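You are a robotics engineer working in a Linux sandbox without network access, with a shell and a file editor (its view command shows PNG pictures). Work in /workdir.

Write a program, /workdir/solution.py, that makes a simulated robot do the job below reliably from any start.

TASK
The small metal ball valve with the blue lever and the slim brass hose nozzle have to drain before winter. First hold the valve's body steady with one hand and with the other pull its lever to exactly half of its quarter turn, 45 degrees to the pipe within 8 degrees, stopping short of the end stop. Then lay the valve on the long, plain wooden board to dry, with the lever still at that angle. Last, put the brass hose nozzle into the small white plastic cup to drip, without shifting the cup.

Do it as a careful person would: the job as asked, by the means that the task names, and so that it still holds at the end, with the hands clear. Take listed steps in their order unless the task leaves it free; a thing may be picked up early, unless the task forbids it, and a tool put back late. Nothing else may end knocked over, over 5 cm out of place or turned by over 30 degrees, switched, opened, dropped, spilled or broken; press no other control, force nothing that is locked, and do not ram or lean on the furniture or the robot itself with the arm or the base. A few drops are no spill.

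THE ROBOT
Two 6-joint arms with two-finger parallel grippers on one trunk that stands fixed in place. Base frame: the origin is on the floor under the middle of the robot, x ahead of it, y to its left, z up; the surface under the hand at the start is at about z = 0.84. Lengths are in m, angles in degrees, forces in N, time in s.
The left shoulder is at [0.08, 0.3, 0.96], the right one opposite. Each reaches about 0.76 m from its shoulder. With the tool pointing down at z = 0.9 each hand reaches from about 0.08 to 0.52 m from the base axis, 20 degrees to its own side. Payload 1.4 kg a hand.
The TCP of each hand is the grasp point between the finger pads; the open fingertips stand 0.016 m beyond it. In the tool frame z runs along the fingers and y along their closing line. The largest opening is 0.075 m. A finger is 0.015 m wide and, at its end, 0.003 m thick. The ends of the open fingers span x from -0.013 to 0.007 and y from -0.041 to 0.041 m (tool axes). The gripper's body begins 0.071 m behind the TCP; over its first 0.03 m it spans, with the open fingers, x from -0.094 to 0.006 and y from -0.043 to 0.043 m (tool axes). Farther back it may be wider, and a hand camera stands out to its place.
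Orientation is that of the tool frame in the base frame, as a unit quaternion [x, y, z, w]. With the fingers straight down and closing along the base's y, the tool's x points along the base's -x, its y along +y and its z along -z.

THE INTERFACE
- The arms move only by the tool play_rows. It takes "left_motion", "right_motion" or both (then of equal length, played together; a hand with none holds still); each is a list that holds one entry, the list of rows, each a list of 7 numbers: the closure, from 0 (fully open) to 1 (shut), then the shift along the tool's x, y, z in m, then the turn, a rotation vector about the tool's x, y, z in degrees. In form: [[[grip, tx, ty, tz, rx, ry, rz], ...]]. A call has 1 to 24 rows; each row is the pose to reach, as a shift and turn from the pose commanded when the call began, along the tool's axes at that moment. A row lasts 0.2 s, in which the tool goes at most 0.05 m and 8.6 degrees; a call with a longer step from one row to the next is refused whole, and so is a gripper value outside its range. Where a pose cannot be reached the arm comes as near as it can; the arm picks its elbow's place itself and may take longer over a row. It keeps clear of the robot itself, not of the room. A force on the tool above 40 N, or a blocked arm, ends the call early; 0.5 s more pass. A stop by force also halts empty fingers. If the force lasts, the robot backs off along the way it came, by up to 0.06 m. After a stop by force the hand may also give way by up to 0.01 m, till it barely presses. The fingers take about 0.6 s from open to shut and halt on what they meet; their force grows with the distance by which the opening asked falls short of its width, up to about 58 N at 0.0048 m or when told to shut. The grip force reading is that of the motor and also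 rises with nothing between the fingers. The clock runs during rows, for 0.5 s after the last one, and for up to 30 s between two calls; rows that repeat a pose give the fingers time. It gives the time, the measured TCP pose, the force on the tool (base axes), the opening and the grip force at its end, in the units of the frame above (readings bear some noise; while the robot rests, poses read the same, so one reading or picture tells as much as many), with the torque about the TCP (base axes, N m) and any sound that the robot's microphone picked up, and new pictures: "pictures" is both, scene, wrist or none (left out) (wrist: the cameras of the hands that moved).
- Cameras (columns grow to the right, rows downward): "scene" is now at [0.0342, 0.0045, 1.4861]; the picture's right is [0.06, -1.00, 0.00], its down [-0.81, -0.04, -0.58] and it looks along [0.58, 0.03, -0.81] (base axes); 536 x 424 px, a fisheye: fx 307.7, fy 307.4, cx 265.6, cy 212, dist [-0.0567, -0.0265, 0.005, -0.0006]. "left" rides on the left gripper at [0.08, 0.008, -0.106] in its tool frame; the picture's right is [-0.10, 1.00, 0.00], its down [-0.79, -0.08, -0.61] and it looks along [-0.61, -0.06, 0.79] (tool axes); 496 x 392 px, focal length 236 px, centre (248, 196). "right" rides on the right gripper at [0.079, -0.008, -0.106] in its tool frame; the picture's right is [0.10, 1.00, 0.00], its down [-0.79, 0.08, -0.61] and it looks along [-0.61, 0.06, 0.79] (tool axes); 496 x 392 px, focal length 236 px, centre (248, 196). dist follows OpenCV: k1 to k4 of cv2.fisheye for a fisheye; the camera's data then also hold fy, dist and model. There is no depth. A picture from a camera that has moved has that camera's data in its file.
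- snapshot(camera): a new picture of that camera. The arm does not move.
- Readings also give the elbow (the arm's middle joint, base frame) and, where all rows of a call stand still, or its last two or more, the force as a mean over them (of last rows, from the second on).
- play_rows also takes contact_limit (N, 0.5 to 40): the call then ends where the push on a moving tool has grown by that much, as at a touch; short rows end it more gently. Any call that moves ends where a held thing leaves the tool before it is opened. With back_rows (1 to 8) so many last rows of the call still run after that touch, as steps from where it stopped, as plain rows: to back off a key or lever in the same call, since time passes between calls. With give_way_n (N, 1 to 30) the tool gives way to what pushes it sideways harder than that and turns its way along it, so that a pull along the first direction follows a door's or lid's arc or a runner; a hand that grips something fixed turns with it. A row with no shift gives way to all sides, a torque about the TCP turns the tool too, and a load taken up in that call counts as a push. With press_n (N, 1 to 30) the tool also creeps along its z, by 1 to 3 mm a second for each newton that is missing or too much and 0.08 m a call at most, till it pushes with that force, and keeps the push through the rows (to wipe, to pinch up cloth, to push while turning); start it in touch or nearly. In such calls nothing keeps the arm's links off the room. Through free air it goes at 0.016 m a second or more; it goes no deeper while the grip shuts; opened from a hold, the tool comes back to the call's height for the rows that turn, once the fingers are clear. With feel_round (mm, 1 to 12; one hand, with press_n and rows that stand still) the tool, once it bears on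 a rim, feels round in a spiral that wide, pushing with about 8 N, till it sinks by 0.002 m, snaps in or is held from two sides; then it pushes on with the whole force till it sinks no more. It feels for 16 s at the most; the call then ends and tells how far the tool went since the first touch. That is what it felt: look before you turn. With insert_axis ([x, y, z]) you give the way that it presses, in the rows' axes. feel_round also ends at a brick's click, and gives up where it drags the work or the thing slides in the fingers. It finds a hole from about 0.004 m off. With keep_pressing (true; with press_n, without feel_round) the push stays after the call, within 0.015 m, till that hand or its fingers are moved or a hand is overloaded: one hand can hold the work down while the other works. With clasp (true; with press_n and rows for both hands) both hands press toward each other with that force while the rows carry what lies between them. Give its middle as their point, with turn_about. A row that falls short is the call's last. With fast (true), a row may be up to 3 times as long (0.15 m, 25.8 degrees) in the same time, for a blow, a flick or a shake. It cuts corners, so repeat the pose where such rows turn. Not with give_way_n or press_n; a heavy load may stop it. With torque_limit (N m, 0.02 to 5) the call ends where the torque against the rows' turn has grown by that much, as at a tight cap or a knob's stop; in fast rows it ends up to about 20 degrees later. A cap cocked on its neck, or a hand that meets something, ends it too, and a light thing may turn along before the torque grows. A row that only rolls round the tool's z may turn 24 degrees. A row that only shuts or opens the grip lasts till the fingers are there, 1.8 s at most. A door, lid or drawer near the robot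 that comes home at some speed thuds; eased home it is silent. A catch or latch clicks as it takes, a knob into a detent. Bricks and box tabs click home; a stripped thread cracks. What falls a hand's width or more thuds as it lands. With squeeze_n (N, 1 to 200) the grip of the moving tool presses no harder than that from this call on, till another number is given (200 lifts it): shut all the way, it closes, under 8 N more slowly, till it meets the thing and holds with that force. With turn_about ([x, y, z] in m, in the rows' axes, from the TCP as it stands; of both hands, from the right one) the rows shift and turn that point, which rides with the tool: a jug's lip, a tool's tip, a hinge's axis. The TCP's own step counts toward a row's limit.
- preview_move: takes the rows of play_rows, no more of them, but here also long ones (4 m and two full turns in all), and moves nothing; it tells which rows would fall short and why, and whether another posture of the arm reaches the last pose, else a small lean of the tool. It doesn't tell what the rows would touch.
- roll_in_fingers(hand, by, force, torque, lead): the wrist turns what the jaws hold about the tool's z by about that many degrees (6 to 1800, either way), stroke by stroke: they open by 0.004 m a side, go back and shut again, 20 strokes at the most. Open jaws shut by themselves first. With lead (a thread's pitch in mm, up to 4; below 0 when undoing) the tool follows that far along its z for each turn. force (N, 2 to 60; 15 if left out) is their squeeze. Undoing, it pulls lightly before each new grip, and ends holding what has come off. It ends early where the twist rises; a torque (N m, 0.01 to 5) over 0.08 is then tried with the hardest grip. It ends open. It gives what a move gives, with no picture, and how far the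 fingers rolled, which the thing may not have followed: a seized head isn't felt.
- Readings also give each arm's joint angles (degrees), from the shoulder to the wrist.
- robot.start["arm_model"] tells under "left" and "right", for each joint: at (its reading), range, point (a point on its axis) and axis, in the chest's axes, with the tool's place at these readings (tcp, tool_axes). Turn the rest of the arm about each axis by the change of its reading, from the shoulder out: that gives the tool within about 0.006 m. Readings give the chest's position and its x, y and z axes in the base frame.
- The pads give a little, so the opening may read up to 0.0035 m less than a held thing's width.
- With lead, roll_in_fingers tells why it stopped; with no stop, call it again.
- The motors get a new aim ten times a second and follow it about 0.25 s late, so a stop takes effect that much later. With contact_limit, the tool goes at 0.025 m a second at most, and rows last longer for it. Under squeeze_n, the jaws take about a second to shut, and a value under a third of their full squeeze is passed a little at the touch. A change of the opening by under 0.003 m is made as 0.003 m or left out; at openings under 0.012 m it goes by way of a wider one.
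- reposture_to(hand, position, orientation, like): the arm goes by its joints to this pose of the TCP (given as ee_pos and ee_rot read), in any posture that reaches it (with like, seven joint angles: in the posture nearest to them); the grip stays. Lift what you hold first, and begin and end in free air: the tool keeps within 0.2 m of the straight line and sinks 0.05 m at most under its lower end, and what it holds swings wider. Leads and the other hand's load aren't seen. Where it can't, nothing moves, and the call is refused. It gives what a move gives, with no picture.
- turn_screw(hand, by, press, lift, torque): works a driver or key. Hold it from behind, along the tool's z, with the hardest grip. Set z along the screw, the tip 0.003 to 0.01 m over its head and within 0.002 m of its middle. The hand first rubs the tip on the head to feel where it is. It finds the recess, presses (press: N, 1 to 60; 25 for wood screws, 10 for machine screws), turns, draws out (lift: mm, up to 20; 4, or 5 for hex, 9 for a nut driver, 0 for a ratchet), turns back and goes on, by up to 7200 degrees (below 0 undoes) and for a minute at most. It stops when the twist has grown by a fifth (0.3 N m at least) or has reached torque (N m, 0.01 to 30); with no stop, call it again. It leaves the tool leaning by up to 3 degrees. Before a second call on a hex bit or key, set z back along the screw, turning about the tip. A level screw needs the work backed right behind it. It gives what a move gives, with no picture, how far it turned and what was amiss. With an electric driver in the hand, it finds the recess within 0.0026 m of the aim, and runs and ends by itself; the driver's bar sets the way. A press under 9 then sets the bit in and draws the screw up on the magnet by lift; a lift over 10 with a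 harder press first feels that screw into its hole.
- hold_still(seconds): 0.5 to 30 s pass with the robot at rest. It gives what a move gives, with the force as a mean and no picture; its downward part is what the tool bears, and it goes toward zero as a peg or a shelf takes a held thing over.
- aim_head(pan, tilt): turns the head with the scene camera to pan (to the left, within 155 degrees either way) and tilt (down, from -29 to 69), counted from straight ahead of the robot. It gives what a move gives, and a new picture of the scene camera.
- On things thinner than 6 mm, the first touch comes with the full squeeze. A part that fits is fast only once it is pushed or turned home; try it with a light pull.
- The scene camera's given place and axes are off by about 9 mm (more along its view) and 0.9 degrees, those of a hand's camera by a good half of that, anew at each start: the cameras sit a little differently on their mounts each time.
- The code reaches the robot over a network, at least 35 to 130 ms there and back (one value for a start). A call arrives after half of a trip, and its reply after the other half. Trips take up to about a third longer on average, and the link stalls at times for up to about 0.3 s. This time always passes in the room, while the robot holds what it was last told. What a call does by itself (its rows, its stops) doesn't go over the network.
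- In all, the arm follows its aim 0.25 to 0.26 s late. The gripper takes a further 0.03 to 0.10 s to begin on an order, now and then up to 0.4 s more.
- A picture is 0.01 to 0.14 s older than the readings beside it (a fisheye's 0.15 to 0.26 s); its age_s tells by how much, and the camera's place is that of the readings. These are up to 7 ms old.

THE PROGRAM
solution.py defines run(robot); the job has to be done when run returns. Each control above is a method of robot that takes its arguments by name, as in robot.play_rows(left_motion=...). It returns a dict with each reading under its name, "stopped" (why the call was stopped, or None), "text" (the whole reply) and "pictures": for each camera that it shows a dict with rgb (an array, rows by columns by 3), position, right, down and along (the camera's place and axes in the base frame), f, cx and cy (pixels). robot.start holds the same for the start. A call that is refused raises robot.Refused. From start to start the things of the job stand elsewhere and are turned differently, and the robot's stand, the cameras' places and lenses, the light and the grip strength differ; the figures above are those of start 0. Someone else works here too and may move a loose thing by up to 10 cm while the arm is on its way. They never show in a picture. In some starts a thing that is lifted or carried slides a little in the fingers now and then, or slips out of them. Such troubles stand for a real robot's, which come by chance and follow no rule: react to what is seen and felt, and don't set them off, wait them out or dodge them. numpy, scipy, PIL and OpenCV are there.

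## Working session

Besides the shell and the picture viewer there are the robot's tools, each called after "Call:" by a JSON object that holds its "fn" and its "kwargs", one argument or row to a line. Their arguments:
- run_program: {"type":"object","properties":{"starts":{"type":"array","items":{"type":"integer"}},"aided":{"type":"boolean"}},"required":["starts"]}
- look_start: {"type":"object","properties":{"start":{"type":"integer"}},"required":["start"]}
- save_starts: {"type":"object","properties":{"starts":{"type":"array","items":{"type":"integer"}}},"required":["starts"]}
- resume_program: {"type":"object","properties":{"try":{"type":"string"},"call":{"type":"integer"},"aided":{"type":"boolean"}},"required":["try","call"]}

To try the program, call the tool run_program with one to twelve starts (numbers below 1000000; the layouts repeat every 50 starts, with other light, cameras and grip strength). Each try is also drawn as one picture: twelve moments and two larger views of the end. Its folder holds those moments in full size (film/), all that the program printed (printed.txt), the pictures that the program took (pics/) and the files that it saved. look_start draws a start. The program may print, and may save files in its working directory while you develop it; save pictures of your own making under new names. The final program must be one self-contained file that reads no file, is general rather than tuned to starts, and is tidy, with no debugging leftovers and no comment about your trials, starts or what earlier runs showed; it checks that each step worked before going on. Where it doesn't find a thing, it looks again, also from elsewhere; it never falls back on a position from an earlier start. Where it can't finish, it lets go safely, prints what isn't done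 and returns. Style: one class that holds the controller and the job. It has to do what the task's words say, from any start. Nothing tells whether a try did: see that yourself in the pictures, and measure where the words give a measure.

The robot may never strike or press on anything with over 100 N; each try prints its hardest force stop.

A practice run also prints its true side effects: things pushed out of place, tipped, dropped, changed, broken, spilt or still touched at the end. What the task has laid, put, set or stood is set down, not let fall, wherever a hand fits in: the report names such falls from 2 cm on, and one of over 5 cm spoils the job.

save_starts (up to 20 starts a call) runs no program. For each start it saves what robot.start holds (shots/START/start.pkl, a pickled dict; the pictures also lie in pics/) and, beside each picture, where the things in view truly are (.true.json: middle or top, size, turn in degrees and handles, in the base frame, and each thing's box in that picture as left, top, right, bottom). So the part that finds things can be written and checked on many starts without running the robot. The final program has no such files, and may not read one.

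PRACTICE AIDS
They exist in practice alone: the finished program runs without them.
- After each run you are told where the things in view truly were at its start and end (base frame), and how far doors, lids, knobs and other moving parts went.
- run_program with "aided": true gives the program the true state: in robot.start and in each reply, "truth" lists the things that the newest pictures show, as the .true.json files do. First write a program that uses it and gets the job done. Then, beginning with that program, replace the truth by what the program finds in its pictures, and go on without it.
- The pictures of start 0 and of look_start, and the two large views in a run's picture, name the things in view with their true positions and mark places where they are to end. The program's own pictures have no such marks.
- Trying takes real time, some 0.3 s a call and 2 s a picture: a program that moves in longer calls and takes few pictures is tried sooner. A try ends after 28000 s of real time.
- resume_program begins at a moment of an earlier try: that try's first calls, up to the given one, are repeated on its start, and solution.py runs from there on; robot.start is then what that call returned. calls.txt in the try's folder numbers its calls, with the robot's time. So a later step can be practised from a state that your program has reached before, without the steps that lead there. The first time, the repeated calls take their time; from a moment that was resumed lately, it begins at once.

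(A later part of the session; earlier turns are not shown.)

View /workdir/pics/m0.png

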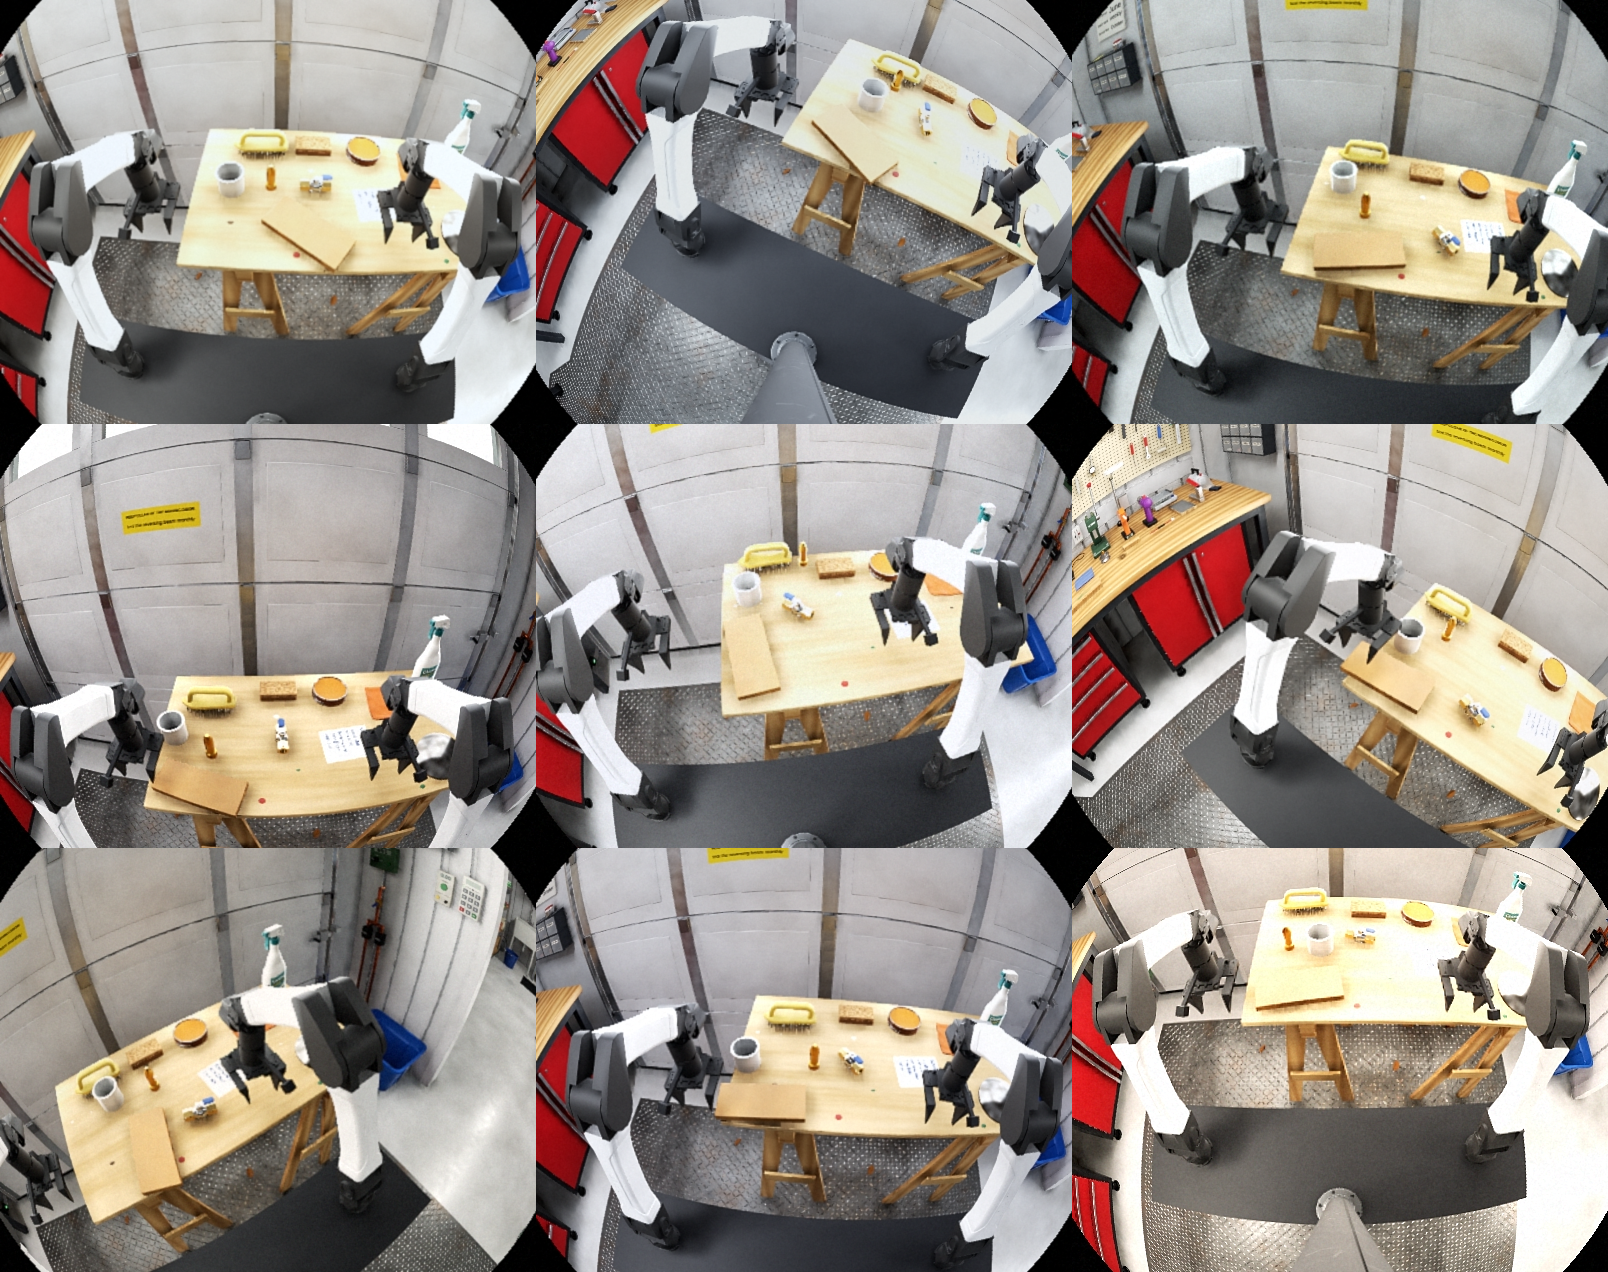

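```bash
cd /workdir; python3 -c "
from PIL import Image
W=Image.new('RGB',(1500,1000))
def c(s,box,pos,size):
    W.paste(Image.open(f'shots/{s}/pics/000_scene.png').crop(box).resize(size,Image.BICUBIC),pos)
c(0,(100,120,200,245),(0,0),(400,500))
c(0,(360,130,460,255),(400,0),(400,500))
c(6,(200,130,310,260),(800,0),(423,500))
c(0,(205,120,365,220),(0,500),(800,500))
c(2,(330,200,410,270),(800,500),(570,500))
W.save('pics/z.png')
"
```

```text
(no output)
```

View /workdir/pics/z.png

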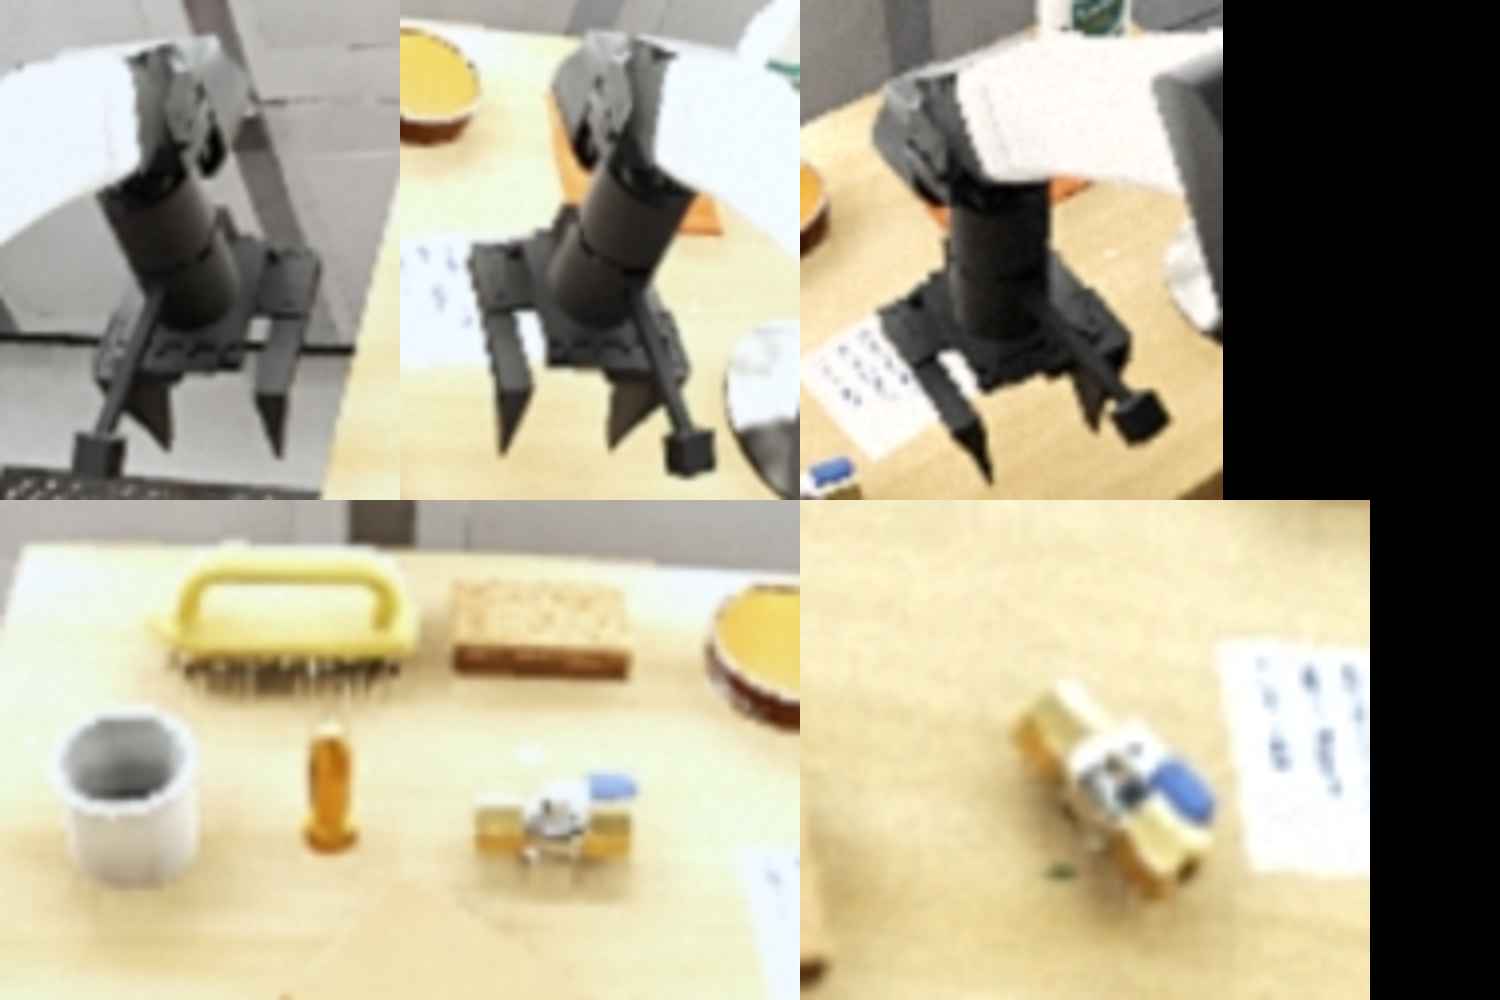

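Call:
{"fn": "save_starts", "kwargs": {
  "starts": [20,21,22,23,24,25,26,27,28,29,30,31,32,33,34,35,36,37,38,39]
}}

```text
shots/20: start.pkl, pics/000_scene.true.json, pics/000_right.true.json, pics/000_left.true.json
shots/21: start.pkl, pics/000_scene.true.json, pics/000_right.true.json, pics/000_left.true.json
shots/22: start.pkl, pics/000_scene.true.json, pics/000_right.true.json, pics/000_left.true.json
shots/23: start.pkl, pics/000_scene.true.json, pics/000_right.true.json, pics/000_left.true.json
shots/24: start.pkl, pics/000_scene.true.json, pics/000_right.true.json, pics/000_left.true.json
shots/25: start.pkl, pics/000_scene.true.json, pics/000_right.true.json, pics/000_left.true.json
shots/26: start.pkl, pics/000_scene.true.json, pics/000_right.true.json, pics/000_left.true.json
shots/27: start.pkl, pics/000_scene.true.json, pics/000_right.true.json, pics/000_left.true.json
shots/28: start.pkl, pics/000_scene.true.json, pics/000_right.true.json, pics/000_left.true.json
shots/29: start.pkl, pics/000_scene.true.json, pics/000_right.true.json, pics/000_left.true.json
shots/30: start.pkl, pics/000_scene.true.json, pics/000_right.true.json, pics/000_left.true.json
shots/31: start.pkl, pics/000_scene.true.json, pics/000_right.true.json, pics/000_left.true.json
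shots/32: start.pkl, pics/000_scene.true.json, pics/000_right.true.json, pics/000_left.true.json
shots/33: start.pkl, pics/000_scene.true.json, pics/000_right.true.json, pics/000_left.true.json
shots/34: start.pkl, pics/000_scene.true.json, pics/000_right.true.json, pics/000_left.true.json
shots/35: start.pkl, pics/000_scene.true.json, pics/000_right.true.json, pics/000_left.true.json
shots/36: start.pkl, pics/000_scene.true.json, pics/000_right.true.json, pics/000_left.true.json
shots/37: start.pkl, pics/000_scene.true.json, pics/000_right.true.json, pics/000_left.true.json
shots/38: start.pkl, pics/000_scene.true.json, pics/000_right.true.json, pics/000_left.true.json
shots/39: start.pkl, pics/000_scene.true.json, pics/000_right.true.json, pics/000_left.true.json
```

Call:
{"fn": "save_starts", "kwargs": {
  "starts": [40,41,42,43,44,45,46,47,48,49]
}}

```text
shots/40: start.pkl, pics/000_scene.true.json, pics/000_right.true.json, pics/000_left.true.json
shots/41: start.pkl, pics/000_scene.true.json, pics/000_right.true.json, pics/000_left.true.json
shots/42: start.pkl, pics/000_scene.true.json, pics/000_right.true.json, pics/000_left.true.json
shots/43: start.pkl, pics/000_scene.true.json, pics/000_right.true.json, pics/000_left.true.json
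shots/44: start.pkl, pics/000_scene.true.json, pics/000_right.true.json, pics/000_left.true.json
shots/45: start.pkl, pics/000_scene.true.json, pics/000_right.true.json, pics/000_left.true.json
shots/46: start.pkl, pics/000_scene.true.json, pics/000_right.true.json, pics/000_left.true.json
shots/47: start.pkl, pics/000_scene.true.json, pics/000_right.true.json, pics/000_left.true.json
shots/48: start.pkl, pics/000_scene.true.json, pics/000_right.true.json, pics/000_left.true.json
shots/49: start.pkl, pics/000_scene.true.json, pics/000_right.true.json, pics/000_left.true.json
```

```bash
cd /workdir; cat > truth.py <<'E'
import json,pickle,glob,numpy as np
def truth(s):
    th={}
    for c in ['scene','left','right']:
        for t in json.load(open(f'/workdir/shots/{s}/pics/000_{c}.true.json'))['things']: th[t['name']]=t
    return th
def start(s): return pickle.load(open(f'/workdir/shots/{s}/start.pkl','rb'))
if __name__=='__main__':
  names=set()
  for s in range(50):
    th=truth(s); names|=set(th)
    o=f'{s:2d} '
    for n in ['ball valve','hose nozzle','mixing cup','oak shelf board']:
        if n not in th: o+=' --- |'; continue
        t=th[n];x,y,z=t['centre']
        rl=np.hypot(x-.06,y-.3);rr=np.hypot(x-.06,y+.3)
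        o+=f"{x:.3f} {y:6.3f} "+(f"{t['yaw']:5.0f} " if n[0] in 'bo' else '')+f"L{rl:.2f} R{rr:.2f} "+('' if t['tilt']==0 else 'TILT')+'|'
    print(o, [round(v,3) for n in ['ball valve','hose nozzle','mixing cup','oak shelf board'] if n in th for v in th[n]['size']]!=[0.085, 0.034, 0.044,0.028, 0.028, 0.085,0.067, 0.067, 0.066,0.22,0.1,0.02], th.get('ball valve',{}).get('foot_top_z'))
  print(names)
E
python3 truth.py
```

```text
 0 0.577 -0.099   -89 L0.65 R0.55 |0.578  0.022 L0.59 R0.61 |0.571  0.130 L0.54 R0.67 |0.432 -0.077  -127 L0.53 R0.43 | False [0.84, 0.884]
 1 0.617 -0.078    20 L0.67 R0.60 |0.709  0.034 L0.70 R0.73 |0.610  0.083 L0.59 R0.67 |0.456  0.076    62 L0.45 R0.55 | False [0.84, 0.884]
 2 0.536 -0.154  -141 L0.66 R0.50 |0.595  0.069 L0.58 R0.65 |0.696  0.148 L0.65 R0.78 |0.470  0.064   -77 L0.47 R0.55 | False [0.84, 0.884]
 3 0.552 -0.052     2 L0.60 R0.55 |0.510  0.132 L0.48 R0.62 |0.569  0.242 L0.51 R0.74 |0.400  0.153    74 L0.37 R0.57 | False [0.84, 0.884]
 4 0.545 -0.069    50 L0.61 R0.54 |0.738 -0.109 L0.79 R0.70 |0.620  0.061 L0.61 R0.67 |0.428  0.065  -172 L0.44 R0.52 | False [0.84, 0.884]
 5 0.455 -0.019  -112 L0.51 R0.48 |0.627  0.151 L0.59 R0.72 |0.533  0.230 L0.48 R0.71 |0.410  0.208   -86 L0.36 R0.62 | False [0.84, 0.884]
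 6 0.455 -0.150  -105 L0.60 R0.42 |0.609 -0.082 L0.67 R0.59 |0.638  0.050 L0.63 R0.68 |0.430  0.002   166 L0.48 R0.48 | False [0.84, 0.884]
 7 0.590 -0.078  -145 L0.65 R0.57 |0.577  0.022 L0.59 R0.61 |0.572  0.205 L0.52 R0.72 |0.442  0.145    94 L0.41 R0.59 | False [0.84, 0.884]
 8 0.655 -0.067  -112 L0.70 R0.64 |0.630  0.136 L0.59 R0.72 |0.623  0.046 L0.62 R0.66 |0.475  0.099    98 L0.46 R0.58 | False [0.84, 0.884]
 9 0.495 -0.063    94 L0.57 R0.50 |0.591  0.060 L0.58 R0.64 |0.637  0.173 L0.59 R0.75 |0.454  0.144   105 L0.42 R0.59 | False [0.84, 0.884]
10 0.528 -0.040    81 L0.58 R0.54 |0.702  0.117 L0.67 R0.77 |0.621  0.075 L0.60 R0.67 |0.453  0.141   -71 L0.42 R0.59 | False [0.84, 0.884]
11 0.532 -0.087   101 L0.61 R0.52 |0.633  0.078 L0.61 R0.69 |0.527  0.153 L0.49 R0.65 |0.370  0.074   -86 L0.38 R0.49 | False [0.84, 0.884]
12 0.587 -0.053   -49 L0.63 R0.58 |0.637  0.022 L0.64 R0.66 |0.628  0.172 L0.58 R0.74 |0.458  0.151    97 L0.42 R0.60 | False [0.84, 0.884]
13 0.678  0.009   -97 L0.68 R0.69 |0.713  0.083 L0.69 R0.76 |0.700  0.194 L0.65 R0.81 |0.464  0.101   136 L0.45 R0.57 | False [0.84, 0.884]
14 0.594 -0.086   120 L0.66 R0.58 |0.622  0.004 L0.64 R0.64 |0.568  0.202 L0.52 R0.71 |0.498  0.093  -178 L0.48 R0.59 | False [0.84, 0.884]
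15 0.521 -0.153  -142 L0.65 R0.48 |0.570  0.051 L0.57 R0.62 |0.580  0.125 L0.55 R0.67 |0.434  0.108   -72 L0.42 R0.55 | False [0.84, 0.884]
16 0.584 -0.123   177 L0.67 R0.55 |0.644  0.000 L0.66 R0.66 |0.601  0.095 L0.58 R0.67 |0.460  0.033   -90 L0.48 R0.52 | False [0.84, 0.884]
17 0.580 -0.082   -53 L0.65 R0.56 |0.667  0.040 L0.66 R0.70 |0.578  0.188 L0.53 R0.71 |0.385  0.046    78 L0.41 R0.47 | False [0.84, 0.884]
18 0.613 -0.140    94 L0.71 R0.58 |0.693  0.114 L0.66 R0.76 |0.573  0.118 L0.54 R0.66 |0.479 -0.077  -102 L0.56 R0.47 | False [0.84, 0.884]
19 0.500 -0.101   -78 L0.60 R0.48 |0.566 -0.060 L0.62 R0.56 |0.560  0.140 L0.52 R0.67 |0.464  0.041  -178 L0.48 R0.53 | False [0.84, 0.884]
20 0.513 -0.108    55 L0.61 R0.49 |0.664 -0.053 L0.70 R0.65 |0.621  0.173 L0.58 R0.73 |0.471  0.032  -173 L0.49 R0.53 | False [0.84, 0.884]
21 0.567  0.005   -29 L0.59 R0.59 |0.636  0.079 L0.62 R0.69 |0.606  0.226 L0.55 R0.76 |0.417  0.184    27 L0.38 R0.60 | False [0.84, 0.884]
22 0.645 -0.135   -68 L0.73 R0.61 |0.617 -0.055 L0.66 R0.61 |0.698  0.000 L0.71 R0.71 |0.494  0.078    27 L0.49 R0.58 | False [0.84, 0.884]
23 0.550 -0.150  -159 L0.67 R0.51 |0.611 -0.015 L0.63 R0.62 |0.609  0.119 L0.58 R0.69 |0.427  0.020   -99 L0.46 R0.49 | False [0.84, 0.884]
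24 0.545  0.035   -33 L0.55 R0.59 |0.666 -0.060 L0.70 R0.65 |0.616  0.183 L0.57 R0.74 |0.421  0.080   -90 L0.42 R0.52 | False [0.84, 0.884]
25 0.573 -0.068   104 L0.63 R0.56 |0.734  0.093 L0.71 R0.78 |0.701  0.194 L0.65 R0.81 |0.478  0.094   176 L0.47 R0.57 | False [0.84, 0.884]
26 0.586 -0.125    42 L0.68 R0.55 |0.531  0.053 L0.53 R0.59 |0.591  0.145 L0.55 R0.69 |0.408  0.076   -83 L0.41 R0.51 | False [0.84, 0.884]
27 0.538 -0.153  -157 L0.66 R0.50 |0.654 -0.090 L0.71 R0.63 |0.561  0.027 L0.57 R0.60 |0.439  0.047    86 L0.46 R0.51 | False [0.84, 0.884]
28 0.476 -0.166   -33 L0.62 R0.44 |0.574  0.050 L0.57 R0.62 |0.643  0.166 L0.60 R0.75 |0.452  0.073    73 L0.45 R0.54 | False [0.84, 0.884]
29 0.508 -0.209   156 L0.68 R0.46 |0.554 -0.031 L0.59 R0.56 |0.570  0.136 L0.54 R0.67 |0.441  0.054    97 L0.45 R0.52 | False [0.84, 0.884]
30 0.522 -0.177   -82 L0.66 R0.48 |0.628 -0.090 L0.69 R0.61 |0.639  0.158 L0.60 R0.74 |0.427  0.034    99 L0.45 R0.50 | False [0.84, 0.884]
31 0.466 -0.101    23 L0.57 R0.45 |0.618  0.109 L0.59 R0.69 |0.520  0.130 L0.49 R0.63 |0.410  0.076   -90 L0.42 R0.51 | False [0.84, 0.884]
32 0.500 -0.073   -30 L0.58 R0.50 |0.630  0.086 L0.61 R0.69 |0.596  0.014 L0.61 R0.62 |0.443  0.107    78 L0.43 R0.56 | False [0.84, 0.884]
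33 0.531 -0.193   -91 L0.68 R0.48 |0.680 -0.095 L0.74 R0.65 |0.606  0.091 L0.58 R0.67 |0.377 -0.029    64 L0.46 R0.42 | False [0.84, 0.884]
34 0.547 -0.124  -179 L0.65 R0.52 |0.626  0.072 L0.61 R0.68 |0.552  0.113 L0.53 R0.64 |0.378  0.049  -142 L0.41 R0.47 | False [0.84, 0.884]
35 0.651 -0.061   172 L0.69 R0.64 |0.550  0.155 L0.51 R0.67 |0.611  0.233 L0.56 R0.77 |0.409  0.092   122 L0.41 R0.52 | False [0.84, 0.884]
36 0.531 -0.087   107 L0.61 R0.52 |0.617  0.042 L0.61 R0.65 |0.656  0.200 L0.60 R0.78 |0.453  0.113   112 L0.44 R0.57 | False [0.84, 0.884]
37 0.578 -0.148  -160 L0.68 R0.54 |0.618  0.007 L0.63 R0.64 |0.590  0.079 L0.57 R0.65 |0.389  0.030  -106 L0.43 R0.47 | False [0.84, 0.884]
38 0.466 -0.137  -105 L0.60 R0.44 |0.514  0.038 L0.52 R0.57 |0.511  0.110 L0.49 R0.61 |0.369  0.080   -90 L0.38 R0.49 | False [0.84, 0.884]
39 0.575 -0.036    55 L0.61 R0.58 |0.541  0.054 L0.54 R0.60 |0.555  0.255 L0.50 R0.74 |0.442  0.031   -88 L0.47 R0.51 | False [0.84, 0.884]
40 0.540 -0.118  -122 L0.64 R0.51 |0.712 -0.109 L0.77 R0.68 |0.673  0.141 L0.63 R0.76 |0.493  0.090   -77 L0.48 R0.58 | False [0.84, 0.884]
41 0.532 -0.140  -147 L0.65 R0.50 |0.615  0.016 L0.62 R0.64 |0.665  0.105 L0.64 R0.73 |0.460  0.050   -90 L0.47 R0.53 | False [0.84, 0.884]
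42 0.580 -0.068   -87 L0.64 R0.57 |0.661 -0.002 L0.67 R0.67 |0.582  0.045 L0.58 R0.63 |0.392  0.008    74 L0.44 R0.45 | False [0.84, 0.884]
43 0.559 -0.123  -154 L0.65 R0.53 |0.626 -0.012 L0.65 R0.64 |0.654  0.144 L0.61 R0.74 |0.436 -0.008   -83 L0.49 R0.48 | False [0.84, 0.884]
44 0.521 -0.114  -126 L0.62 R0.50 |0.594 -0.074 L0.65 R0.58 |0.602  0.149 L0.56 R0.70 |0.473  0.014   179 L0.50 R0.52 | False [0.84, 0.884]
45 0.569 -0.073   -84 L0.63 R0.56 |0.626 -0.067 L0.67 R0.61 |0.589  0.128 L0.56 R0.68 |0.454  0.022    95 L0.48 R0.51 | False [0.84, 0.884]
46 0.462 -0.059   122 L0.54 R0.47 |0.682  0.043 L0.67 R0.71 |0.622  0.167 L0.58 R0.73 |0.416  0.142  -148 L0.39 R0.57 | False [0.84, 0.884]
47 0.574 -0.163    11 L0.69 R0.53 |0.586 -0.108 L0.67 R0.56 |0.456  0.165 L0.42 R0.61 |0.444 -0.074    88 L0.54 R0.45 | False [0.84, 0.884]
48 0.619 -0.191   -68 L0.74 R0.57 |0.690 -0.027 L0.71 R0.69 |0.600  0.141 L0.56 R0.70 |0.490 -0.040    99 L0.55 R0.50 | False [0.84, 0.884]
49 0.608 -0.088    64 L0.67 R0.59 |0.594  0.059 L0.59 R0.64 |0.586  0.184 L0.54 R0.71 |0.392 -0.031   -93 L0.47 R0.43 | False [0.84, 0.884]
{'mixing cup', 'trailer hubcap', 'oak shelf board', 'hose nozzle', 'sanding block', 'chore list', 'spray bottle', 'ball valve', 'wheel cloth', 'tin of paste wax', 'waxing brush', 'ball valve lever', 'spray bottle trigger'}
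```

```bash
mkdir -p /workdir/dev; cd /workdir/dev; cat > lib0.py <<'E'
import numpy as np, cv2, pickle
from scipy.spatial.transform import Rotation as Rot

SIDE = {"left": 1.0, "right": -1.0}
LIM = np.array([[-140,140],[-88,118],[2,175],[-88,88],[-88,88],[-118,118]],float)
def ik(hand, p, R):
    """p (...,3), R (...,3,3) -> joints (az, q2, q3, q4, lateral, roll) in deg, reach margin in m"""
    p=np.asarray(p,float); R=np.asarray(R,float)
    x,z=R[...,0],R[...,2]
    w=p-0.1663*z-0.044*x-np.array([0.06,0.3*SIDE[hand],0.96])
    az=np.arctan2(w[...,1],w[...,0])
    o=np.stack([np.cos(az),np.sin(az),0*az],-1); s=np.stack([-np.sin(az),np.cos(az),0*az],-1)
    lat=np.arcsin(np.clip((z*s).sum(-1),-1,1))
    pitch=np.arctan2((z*o).sum(-1),z[...,2])%(2*np.pi)
    r=np.hypot(w[...,0],w[...,1])-0.02-0.074*np.sin(pitch); h=w[...,2]-0.074*np.cos(pitch)
    d=np.hypot(r,h); a,b=0.264,0.2522
    bend=np.arccos(np.clip((d*d-a*a-b*b)/(2*a*b),-1,1))
    q2=np.arctan2(r,h)-np.arctan2(b*np.sin(bend),a+b*np.cos(bend))
    q3=bend+np.radians(13.75); q4=pitch-q2-q3
    x0=o*np.cos(pitch)[...,None]-np.array([0,0,1.])*np.sin(pitch)[...,None]
    y0=np.cross(z,x0)
    roll=np.arctan2((x*y0).sum(-1),(x*x0).sum(-1))
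    return np.degrees(np.stack([az,q2,q3,q4,lat,roll],-1)), a+b-d
def margin(hand,p,R):
    q,m=ik(hand,p,R)
    return np.minimum(q-LIM[:,0],LIM[:,1]-q).min(-1), m
def tool(yaw,tilt=0,roll=0):
    """fingers down, leaning outward by tilt toward heading yaw, then rolled about own z"""
    return (Rot.from_euler('z',yaw,degrees=True)*Rot.from_euler('y',180-tilt,degrees=True)*Rot.from_euler('z',roll,degrees=True)).as_matrix()

class Bot:
    def __init__(s,robot):
        s.r=robot; s.last=robot.start; s.grip={'left':0.,'right':0.}; s.log=[]
    def pose(s,h):
        return np.array(s.last[h+'_ee_pos']),Rot.from_quat(s.last[h+'_ee_rot']).as_matrix()
    def rows(s,h,p,R,grip,step=0.04,turn=7.5):
        p0,R0=s.pose(h)
        d=R0.T@(np.array(p)-p0); rv=Rot.from_matrix(R0.T@R).as_rotvec(degrees=True)
        n=int(max(1,np.ceil(np.linalg.norm(d)/step),np.ceil(np.linalg.norm(rv)/turn)))
        return [[grip,*(d*k/n),*(rv*k/n)] for k in range(1,n+1)]
    def move(s,h,p,R,grip=None,pictures=None,step=0.04,**kw):
        if grip is not None: s.grip[h]=grip
        while True:
            rows=s.rows(h,p,R,s.grip[h],step)
            fin=len(rows)<=24
            rows=[[float(v) for v in r] for r in rows[:24]]
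            k=dict(kw)
            if pictures and fin: k['pictures']=pictures
            s.last=s.r.play_rows(**{h+'_motion':[rows]},**k)
            if fin or s.last['stopped']: break
        p1,R1=s.pose(h)
        print(h,'to',np.round(p,4),'err mm',np.round((p1-p)*1000,1),'deg',np.round(Rot.from_matrix(R1@R.T).as_rotvec(degrees=True),1),'F',s.last[h+'_wrist_force'],'w',s.last[h+'_gripper_width'],s.last['stopped'])
        return s.last
    def snap(s,c,name=None):
        r=s.r.snapshot(camera=c); s.log.append((name,c,r,{k:v for k,v in s.last.items() if k!='pictures'})); return r
    def save(s): pickle.dump(s.log,open('log.pkl','wb'))
E
cat > t1.py <<'E'
import sys; sys.path.insert(0,'/workdir')
from lib0 import *
from truth import *
for s in (0,3,16):
  d=start(s)
  for h in SIDE:
    print(np.round(ik(h,d[h+'_ee_pos'],Rot.from_quat(d[h+'_ee_rot']).as_matrix())[0],1),d[h+'_joint angles'])
# valve grasp feasibility
for s in range(50):
    t=truth(s)['ball valve']; c=np.array(t['centre']); c[2]=.857; yaw=t['yaw']
    u=np.array([np.cos(np.radians(yaw)),np.sin(np.radians(yaw)),0])
    o=f'{s:2d} {c[0]:.2f} {c[1]:5.2f} {yaw:5.0f} '
    for h in ('right','left'):
      for nm,hd in (('A',yaw+180),('B',yaw)):
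        ok=[]
        for tilt in range(-70,71,5):
            R=tool(hd,tilt); p=c-0.028*u
            a,m=margin(h,p,R)
            cam=p+R@np.array([.08,0,-.106]); body=p+R@np.array([-.094,0,-.071])
            if a>3 and m>.008 and cam[2]>.87 and body[2]>.85: ok.append(tilt)
        o+=f" {h[0]}{nm}:"+(f'{min(ok):3d}..{max(ok):3d}' if ok else '   --   ')
    print(o)
E
python3 t1.py
```

```text
[ 0.1 26.7 93.2 60.1 -0.5  0.3] [0.0, 26.7, 0.0, 93.2, 60.0, 89.6, -0.2]
[-0.3 26.6 93.4 59.6 -0.5 -0.3] [-0.3, 26.8, 0.0, 93.3, 59.7, 90.5, -0.3]
[-0.2 26.5 92.4 62.1  0.3  0.3] [0.3, 26.4, 0.0, 92.5, 62.0, 90.4, -0.2]
[ 0.3 26.9 93.3 60.  -0.3 -0.3] [0.3, 26.9, 0.0, 93.3, 59.9, 90.3, -0.3]
[-0.3 26.4 91.9 61.2  0.3  0.2] [0.3, 26.3, 0.0, 92.0, 61.1, 90.3, -0.3]
[-0.3 26.9 91.9 60.6  0.  -0.3] [-0.3, 26.8, 0.0, 92.1, 60.5, 90.0, -0.3]
 0 0.58 -0.10   -89  rA:   --    rB:-40..-35 lA:   --    lB:   --   
 1 0.62 -0.08    20  rA:   --    rB: 25.. 45 lA:   --    lB:   --   
 2 0.54 -0.15  -141  rA: 15.. 45 rB:   --    lA:   --    lB:   --   
 3 0.55 -0.05     2  rA:   --    rB: 15.. 45 lA:   --    lB: 35.. 45
 4 0.55 -0.07    50  rA:   --    rB: 15.. 45 lA:   --    lB:   --   
 5 0.46 -0.02  -112  rA: 15.. 45 rB:   --    lA:-40.. 15 lB:  5.. 45
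 6 0.46 -0.15  -105  rA:-10.. 45 rB:   --    lA:-40..-30 lB:   --   
 7 0.59 -0.08  -145  rA: 35.. 45 rB:   --    lA:   --    lB:   --   
 8 0.66 -0.07  -112  rA:   --    rB:   --    lA:   --    lB:   --   
 9 0.49 -0.06    94  rA:-40.. 15 rB:  0.. 45 lA: 40.. 45 lB:   --   
10 0.53 -0.04    81  rA:   --    rB: 15.. 45 lA:   --    lB:-40..-40
11 0.53 -0.09   101  rA:-40..  0 rB: 20.. 45 lA:   --    lB:   --   
12 0.59 -0.05   -49  rA:   --    rB:   --    lA:   --    lB: 35.. 45
13 0.68  0.01   -97  rA:   --    rB:   --    lA:   --    lB:   --   
14 0.59 -0.09   120  rA:   --    rB:   --    lA:   --    lB:   --   
15 0.52 -0.15  -142  rA: 15.. 45 rB:   --    lA:   --    lB:   --   
16 0.58 -0.12   177  rA: 30.. 45 rB:   --    lA:   --    lB:   --   
17 0.58 -0.08   -53  rA:   --    rB:   --    lA:   --    lB: 40.. 45
18 0.61 -0.14    94  rA:   --    rB:   --    lA:   --    lB:   --   
19 0.50 -0.10   -78  rA:  0.. 45 rB:-40.. 15 lA:   --    lB: 30.. 45
20 0.51 -0.11    55  rA:   --    rB:  0.. 45 lA:   --    lB:   --   
21 0.57  0.01   -29  rA:-40..-35 rB:   --    lA:   --    lB: 25.. 45
22 0.65 -0.14   -68  rA:   --    rB:   --    lA:   --    lB:   --   
23 0.55 -0.15  -159  rA: 20.. 45 rB:   --    lA:   --    lB:   --   
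24 0.55  0.04   -33  rA:   --    rB:   --    lA:   --    lB: 15.. 45
25 0.57 -0.07   104  rA:   --    rB:   --    lA:   --    lB:   --   
26 0.59 -0.12    42  rA:   --    rB: 20.. 45 lA:   --    lB:   --   
27 0.54 -0.15  -157  rA: 15.. 45 rB:   --    lA:   --    lB:   --   
28 0.48 -0.17   -33  rA:-40..-25 rB:-15.. 45 lA:   --    lB: 35.. 45
29 0.51 -0.21   156  rA:  5.. 45 rB:   --    lA:   --    lB:   --   
30 0.52 -0.18   -82  rA:-15.. 45 rB:-40.. 25 lA:   --    lB:   --   
31 0.47 -0.10    23  rA:   --    rB: -5.. 45 lA:   --    lB:   --   
32 0.50 -0.07   -30  rA:-40.. -5 rB:  0.. 45 lA:   --    lB: 25.. 45
33 0.53 -0.19   -91  rA:  0.. 45 rB:-40.. 15 lA:   --    lB:   --   
34 0.55 -0.12  -179  rA: 20.. 45 rB:   --    lA:   --    lB:   --   
35 0.65 -0.06   172  rA:   --    rB:   --    lA:   --    lB:   --   
36 0.53 -0.09   107  rA:   --    rB:   --    lA: 45.. 45 lB:   --   
37 0.58 -0.15  -160  rA: 25.. 45 rB:   --    lA:   --    lB:   --   
38 0.47 -0.14  -105  rA: -5.. 45 rB:   --    lA:-40..-30 lB:   --   
39 0.57 -0.04    55  rA:   --    rB: 25.. 45 lA:   --    lB:   --   
40 0.54 -0.12  -122  rA: 20.. 45 rB:   --    lA:   --    lB:   --   
41 0.53 -0.14  -147  rA: 15.. 45 rB:   --    lA:   --    lB:   --   
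42 0.58 -0.07   -87  rA:   --    rB:   --    lA:   --    lB:   --   
43 0.56 -0.12  -154  rA: 25.. 45 rB:   --    lA:   --    lB:   --   
44 0.52 -0.11  -126  rA: 15.. 45 rB:   --    lA:   --    lB:   --   
45 0.57 -0.07   -84  rA:   --    rB:   --    lA:   --    lB:   --   
46 0.46 -0.06   122  rA:-35.. 45 rB:-40.. 40 lA: 25.. 45 lB:   --   
47 0.57 -0.16    11  rA:   --    rB: 10.. 45 lA:   --    lB:   --   
48 0.62 -0.19   -68  rA:   --    rB:   --    lA:   --    lB:   --   
49 0.61 -0.09    64  rA:   --    rB: 30.. 45 lA:   --    lB:   --   
```

```bash
cd /workdir/dev; cat > e1.py <<'E'

def run(robot):
    b=Bot(robot)
    r=robot.aim_head(pan=0,tilt=50); print(r['text']); b.last=r
    T={t['name']:t for t in r['truth']}
    print(r.keys())
    v=np.array(T['ball valve']['centre']); yaw=T['ball valve']['yaw']
    print(v,yaw)
    p,R=b.pose('right')
    b.move('right',p+[0,0,.08],R); print(b.last['text'])
    b.move('right',v+[0,0,.09],tool(20)); b.snap('right')
    b.move('right',v+[0,0,.05],tool(yaw+180)); b.snap('right'); b.snap('scene')
    b.move('right',v+[0,0,.02],tool(yaw+180)); b.snap('right')
    b.move('right',v+[0,0,.08],tool(yaw+180))
    b.move('right',v+[-.03,-.01,.07],tool(yaw+90,35))
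    b.move('right',v+[-.03,-.01,.02],tool(yaw+90,35)); b.snap('right'); b.snap('scene')
    b.move('right',v+[-.03,-.01,.15],tool(yaw+90,35))
    b.move('right',[.5,-.05,1.0],tool(30,20)); b.snap('right')
    b.move('right',[.45,-.1,1.1],tool(60,80),grip=1); b.snap('right'); b.snap('scene')
    b.move('left',[.4,.25,1.0],tool(0)); 
    b.move('left',[.4,.1,1.05],tool(-80,60));b.snap('left')
    b.move('left',[.45,.12,1.1],tool(-90,90,-90));b.snap('left');b.snap('right');b.snap('scene')
    b.save()
E
cat lib0.py e1.py > ../solution.py
```

```text
(no output)
```

Call:
{"fn": "run_program", "kwargs": {
  "starts": [6],
  "aided": true
}}

```text
start 6: the program ran to its end; ended at 27 s after 27 calls; force stops 0; side effects: none; picture: runs/005_start6/film.png
truly, at the start (base frame, m): ball valve middle [0.455, -0.15, 0.862], turned -105.0 degrees; ball valve lever middle [0.451, -0.164, 0.888], turned to 0.0 degrees (shut 90.0, open 0.0); oak shelf board middle [0.43, 0.002, 0.85], turned 166.0 degrees; hose nozzle middle [0.609, -0.082, 0.882], turned -101.0 degrees; mixing cup middle [0.638, 0.05, 0.873], turned 9.0 degrees; chore list middle [0.535, -0.28, 0.84], its own corners [[0.584, -0.206, 0.84], [0.474, -0.215, 0.84], [0.486, -0.355, 0.84], [0.596, -0.345, 0.84]], 100% lying open; trailer hubcap middle [0.44, -0.55, 0.853], turned -90.0 degrees; wheel cloth middle [0.677, -0.447, 0.843], its own corners [[0.746, -0.522, 0.844], [0.749, -0.383, 0.843], [0.611, -0.375, 0.845], [0.608, -0.514, 0.843]], 100% lying open; tin of paste wax middle [0.73, -0.26, 0.853], turned 90.0 degrees; waxing brush middle [0.72, 0.073, 0.882], turned 90.0 degrees; sanding block middle [0.74, -0.1, 0.855], turned 90.0 degrees
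truly, at the end (base frame, m): ball valve middle [0.455, -0.15, 0.862], turned -105.0 degrees; ball valve lever middle [0.451, -0.164, 0.888], turned to 0.0 degrees (shut 90.0, open 0.0); oak shelf board middle [0.43, 0.002, 0.85], turned 166.0 degrees; hose nozzle middle [0.609, -0.082, 0.882], turned -101.0 degrees; mixing cup middle [0.638, 0.05, 0.873], turned 9.0 degrees; chore list middle [0.535, -0.28, 0.84], its own corners [[0.584, -0.206, 0.84], [0.474, -0.215, 0.84], [0.486, -0.355, 0.84], [0.596, -0.345, 0.84]], 100% lying open; waxing brush middle [0.72, 0.073, 0.882], turned 90.0 degrees; sanding block middle [0.74, -0.1, 0.855], turned 90.0 degrees; tin of paste wax middle [0.73, -0.26, 0.853], turned 90.0 degrees
truly, parts that move: ball valve lever turns from 90 (shut) to 0 (open) degrees: 0 at the start, 0 to 0 on the way, 0 at the end; spray bottle trigger turns from 0 (shut) to 20 (open) degrees: -0 at the start, -0 to -0 on the way, -0 at the end
th', 'left_gripper_force', 'left_joint angles', 'left_elbow', 'right_ee_pos', 'right_ee_rot', 'right_wrist_force', 'right_moment', 'right_gripper_width', 'right_gripper_force', 'right_joint angles', 'right_elbow', 'chest position', 'chest axes', 'head pan, tilt', 'truth', 'pictures'])
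[ 0.455 -0.15   0.862] -105.0
right to [ 0.3966 -0.2992  0.9642] err mm [-1.4 -0.8 -5.8] deg [ 0.1  0.8 -0.1] F [-2.5, 0.0, -2.8] w 0.075 None
t: 2.5
left_ee_pos: [0.3978, 0.2994, 0.8847]
left_ee_rot: [0.005, 1.0, 0.003, 0.002]
left_wrist_force: [0.7, 0.4, -0.1]
left_moment: [0.03, 0.0, 0.0]
left_gripper_width: 0.075
left_gripper_force: 0.1
left_joint angles: [0.3, 26.7, 0.0, 93.3, 59.7, 90.4, -0.3]
left_elbow: [0.199, 0.2991, 1.1961]
right_ee_pos: [0.3952, -0.3, 0.9584]
right_ee_rot: [-0.004, 1.0, -0.002, -0.009]
right_wrist_force: [-2.5, 0.0, -2.8]
right_moment: [-0.02, -0.07, 0.0]
right_gripper_width: 0.075
right_gripper_force: 0.1
right_joint angles: [0.2, 24.9, 0.0, 79.2, 76.9, 90.3, -0.3]
right_elbow: [0.1912, -0.3, 1.1991]
right joints allow a turn about the tool's z of: [120.0, -120.0]
chest position: [0.0, 0.0001, 0.96]
chest axes: [[1.0, 0.0, 0.0], [0.0, 1.0, 0.0], [0.0, 0.0, 1.0]]
head pan, tilt: [0.0, 49.9]
right to [ 0.455 -0.15   0.952] err mm [ -4.5 -10.3   8.3] deg [ 0.1 -1.4 -1. ] F [-6.6, -3.0, -1.8] w 0.075 None
right to [ 0.455 -0.15   0.912] err mm [ 0.9 -0.6 -6.6] deg [-0.4  1.1 -0.5] F [-5.6, -2.6, -2.8] w 0.075 None
right to [ 0.455 -0.15   0.882] err mm [1.2 1.3 2. ] deg [ 0.1 -0.2  0. ] F [10.0, 3.7, 2.0] w 0.075 None
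right to [ 0.455 -0.15   0.942] err mm [-3.2 -1.5 -4.8] deg [-0.   0.3  0.2] F [2.3, 0.8, -1.4] w 0.075 None
right to [ 0.425 -0.16   0.932] err mm [2.4 0.5 4.8] deg [ 0.1 -0.1  0.4] F [4.3, 1.6, 1.1] w 0.075 None
right to [ 0.425 -0.16   0.882] err mm [-0.   0.9  7.8] deg [ 0.6 -1.   0. ] F [0.6, -0.2, 1.5] w 0.075 None
right to [ 0.425 -0.16   1.012] err mm [ -0.6   1.1 -12.1] deg [-0.5  0.9 -0.3] F [-0.1, -0.5, -2.5] w 0.075 None
right to [ 0.5  -0.05  1.  ] err mm [ -6.9 -10.7   3. ] deg [-0.4 -0.9 -3.7] F [1.4, 0.1, 0.0] w 0.075 None
right to [ 0.45 -0.1   1.1 ] err mm [3.1 1.3 0.6] deg [ 0.  -0.5  0.3] F [5.6, 2.2, 2.8] w 0.0 None
left to [0.4  0.25 1.  ] err mm [-1.  -0.1  2.1] deg [ 0.2 -0.5 -0.2] F [-6.8, 1.6, -3.4] w 0.075 None
left to [0.4  0.1  1.05] err mm [ 2.5  2.4 -2.1] deg [0.4 1.  0.9] F [-1.4, -0.1, -0.8] w 0.075 None
left to [0.45 0.12 1.1 ] err mm [-1.2 -5.5 -7.2] deg [ 2.4 -5.5 -1.8] F [6.9, 1.8, 0.6] w 0.075 None
```

```bash
cd /workdir; ls runs/005_start6 runs/005_start6/pics; cat runs/005_start6/calls.txt | cut -c1-150 | head -8; cat > dev/mont.py <<'E'
import sys
from PIL import Image, ImageDraw
def mont(files,out,cols=3,scale=1.0,crop=None):
    ims=[Image.open(f).convert('RGB') for f in files]
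    if crop: ims=[i.crop(crop) for i in ims]
    w=int(max(i.width for i in ims)*scale);h=int(max(i.height for i in ims)*scale)
    W=Image.new('RGB',(w*cols,h*((len(ims)+cols-1)//cols)))
    for k,(i,f) in enumerate(zip(ims,files)):
        i=i.resize((int(i.width*scale),int(i.height*scale)),Image.BICUBIC)
        ImageDraw.Draw(i).text((3,3),'/'.join(f.split('/')[-3::2]),fill=(255,0,255))
        W.paste(i,((k%cols)*w,(k//cols)*h))
    W.save(out)
if __name__=='__main__': mont(sys.argv[3:],'/workdir/pics/m.png',int(sys.argv[1]),float(sys.argv[2]))
E
python3 dev/mont.py 3 1 $(ls runs/005_start6/pics/*.png | grep -v 000_ | grep -v scene)
```

```text
runs/005_start6:
calls.txt
film
film.png
log.pkl
pics
printed.txt
solution.py

runs/005_start6/pics:
000_left.json
000_left.png
000_right.json
000_right.png
000_scene.json
000_scene.png
001_scene.json
001_scene.png
004_right.json
004_right.png
006_right.json
006_right.png
007_scene.json
007_scene.png
009_right.json
009_right.png
014_right.json
014_right.png
015_scene.json
015_scene.png
018_right.json
018_right.png
021_right.json
021_right.png
022_scene.json
022_scene.png
025_left.json
025_left.png
028_left.json
028_left.png
029_right.json
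029_right.png
030_scene.json
030_scene.png
1 1.5 s aim_head
2 2.5 s play_rows
3 4.0 s play_rows
4 4.2 s snapshot
5 6.3 s play_rows
6 6.4 s snapshot
7 6.5 s snapshot
8 7.3 s play_rows
```

View /workdir/pics/m.png

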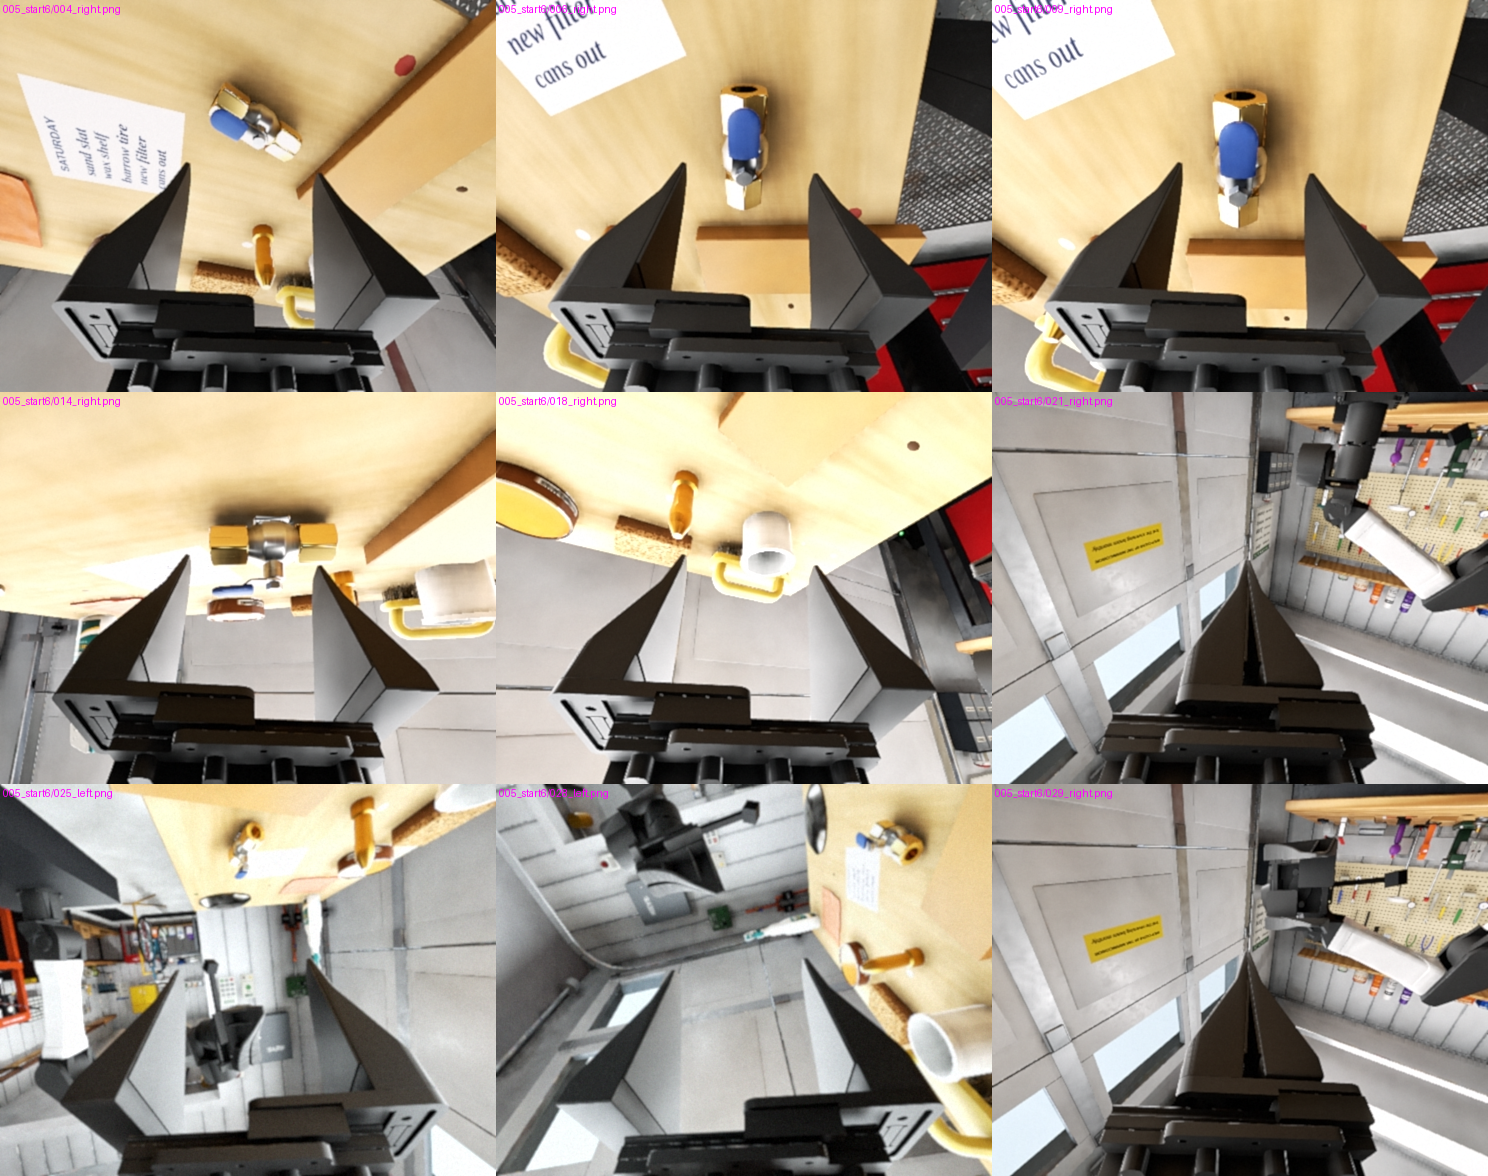

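```bash
cd /workdir; python3 -c "
from PIL import Image
W=Image.new('RGB',(1500,1100))
def c(f,box,pos,k,rot=True):
    i=Image.open(f'runs/005_start6/pics/{f}.png').crop(box)
    i=i.resize((int(i.width*k),int(i.height*k)),Image.BICUBIC)
    W.paste(i.rotate(180) if rot else i,pos)
c('014_right',(195,110,355,215),(0,0),5)
c('009_right',(205,75,290,240),(800,0),4)
c('004_right',(195,70,315,175),(0,530),4)
c('018_right',(160,65,310,195),(480,660),3.3)
c('028_left',(60,0,280,130),(980,660),2.3)
c('025_left',(335,0,405,100),(1150,0),5)
W.save('pics/z.png')
"
```

```text
(no output)
```

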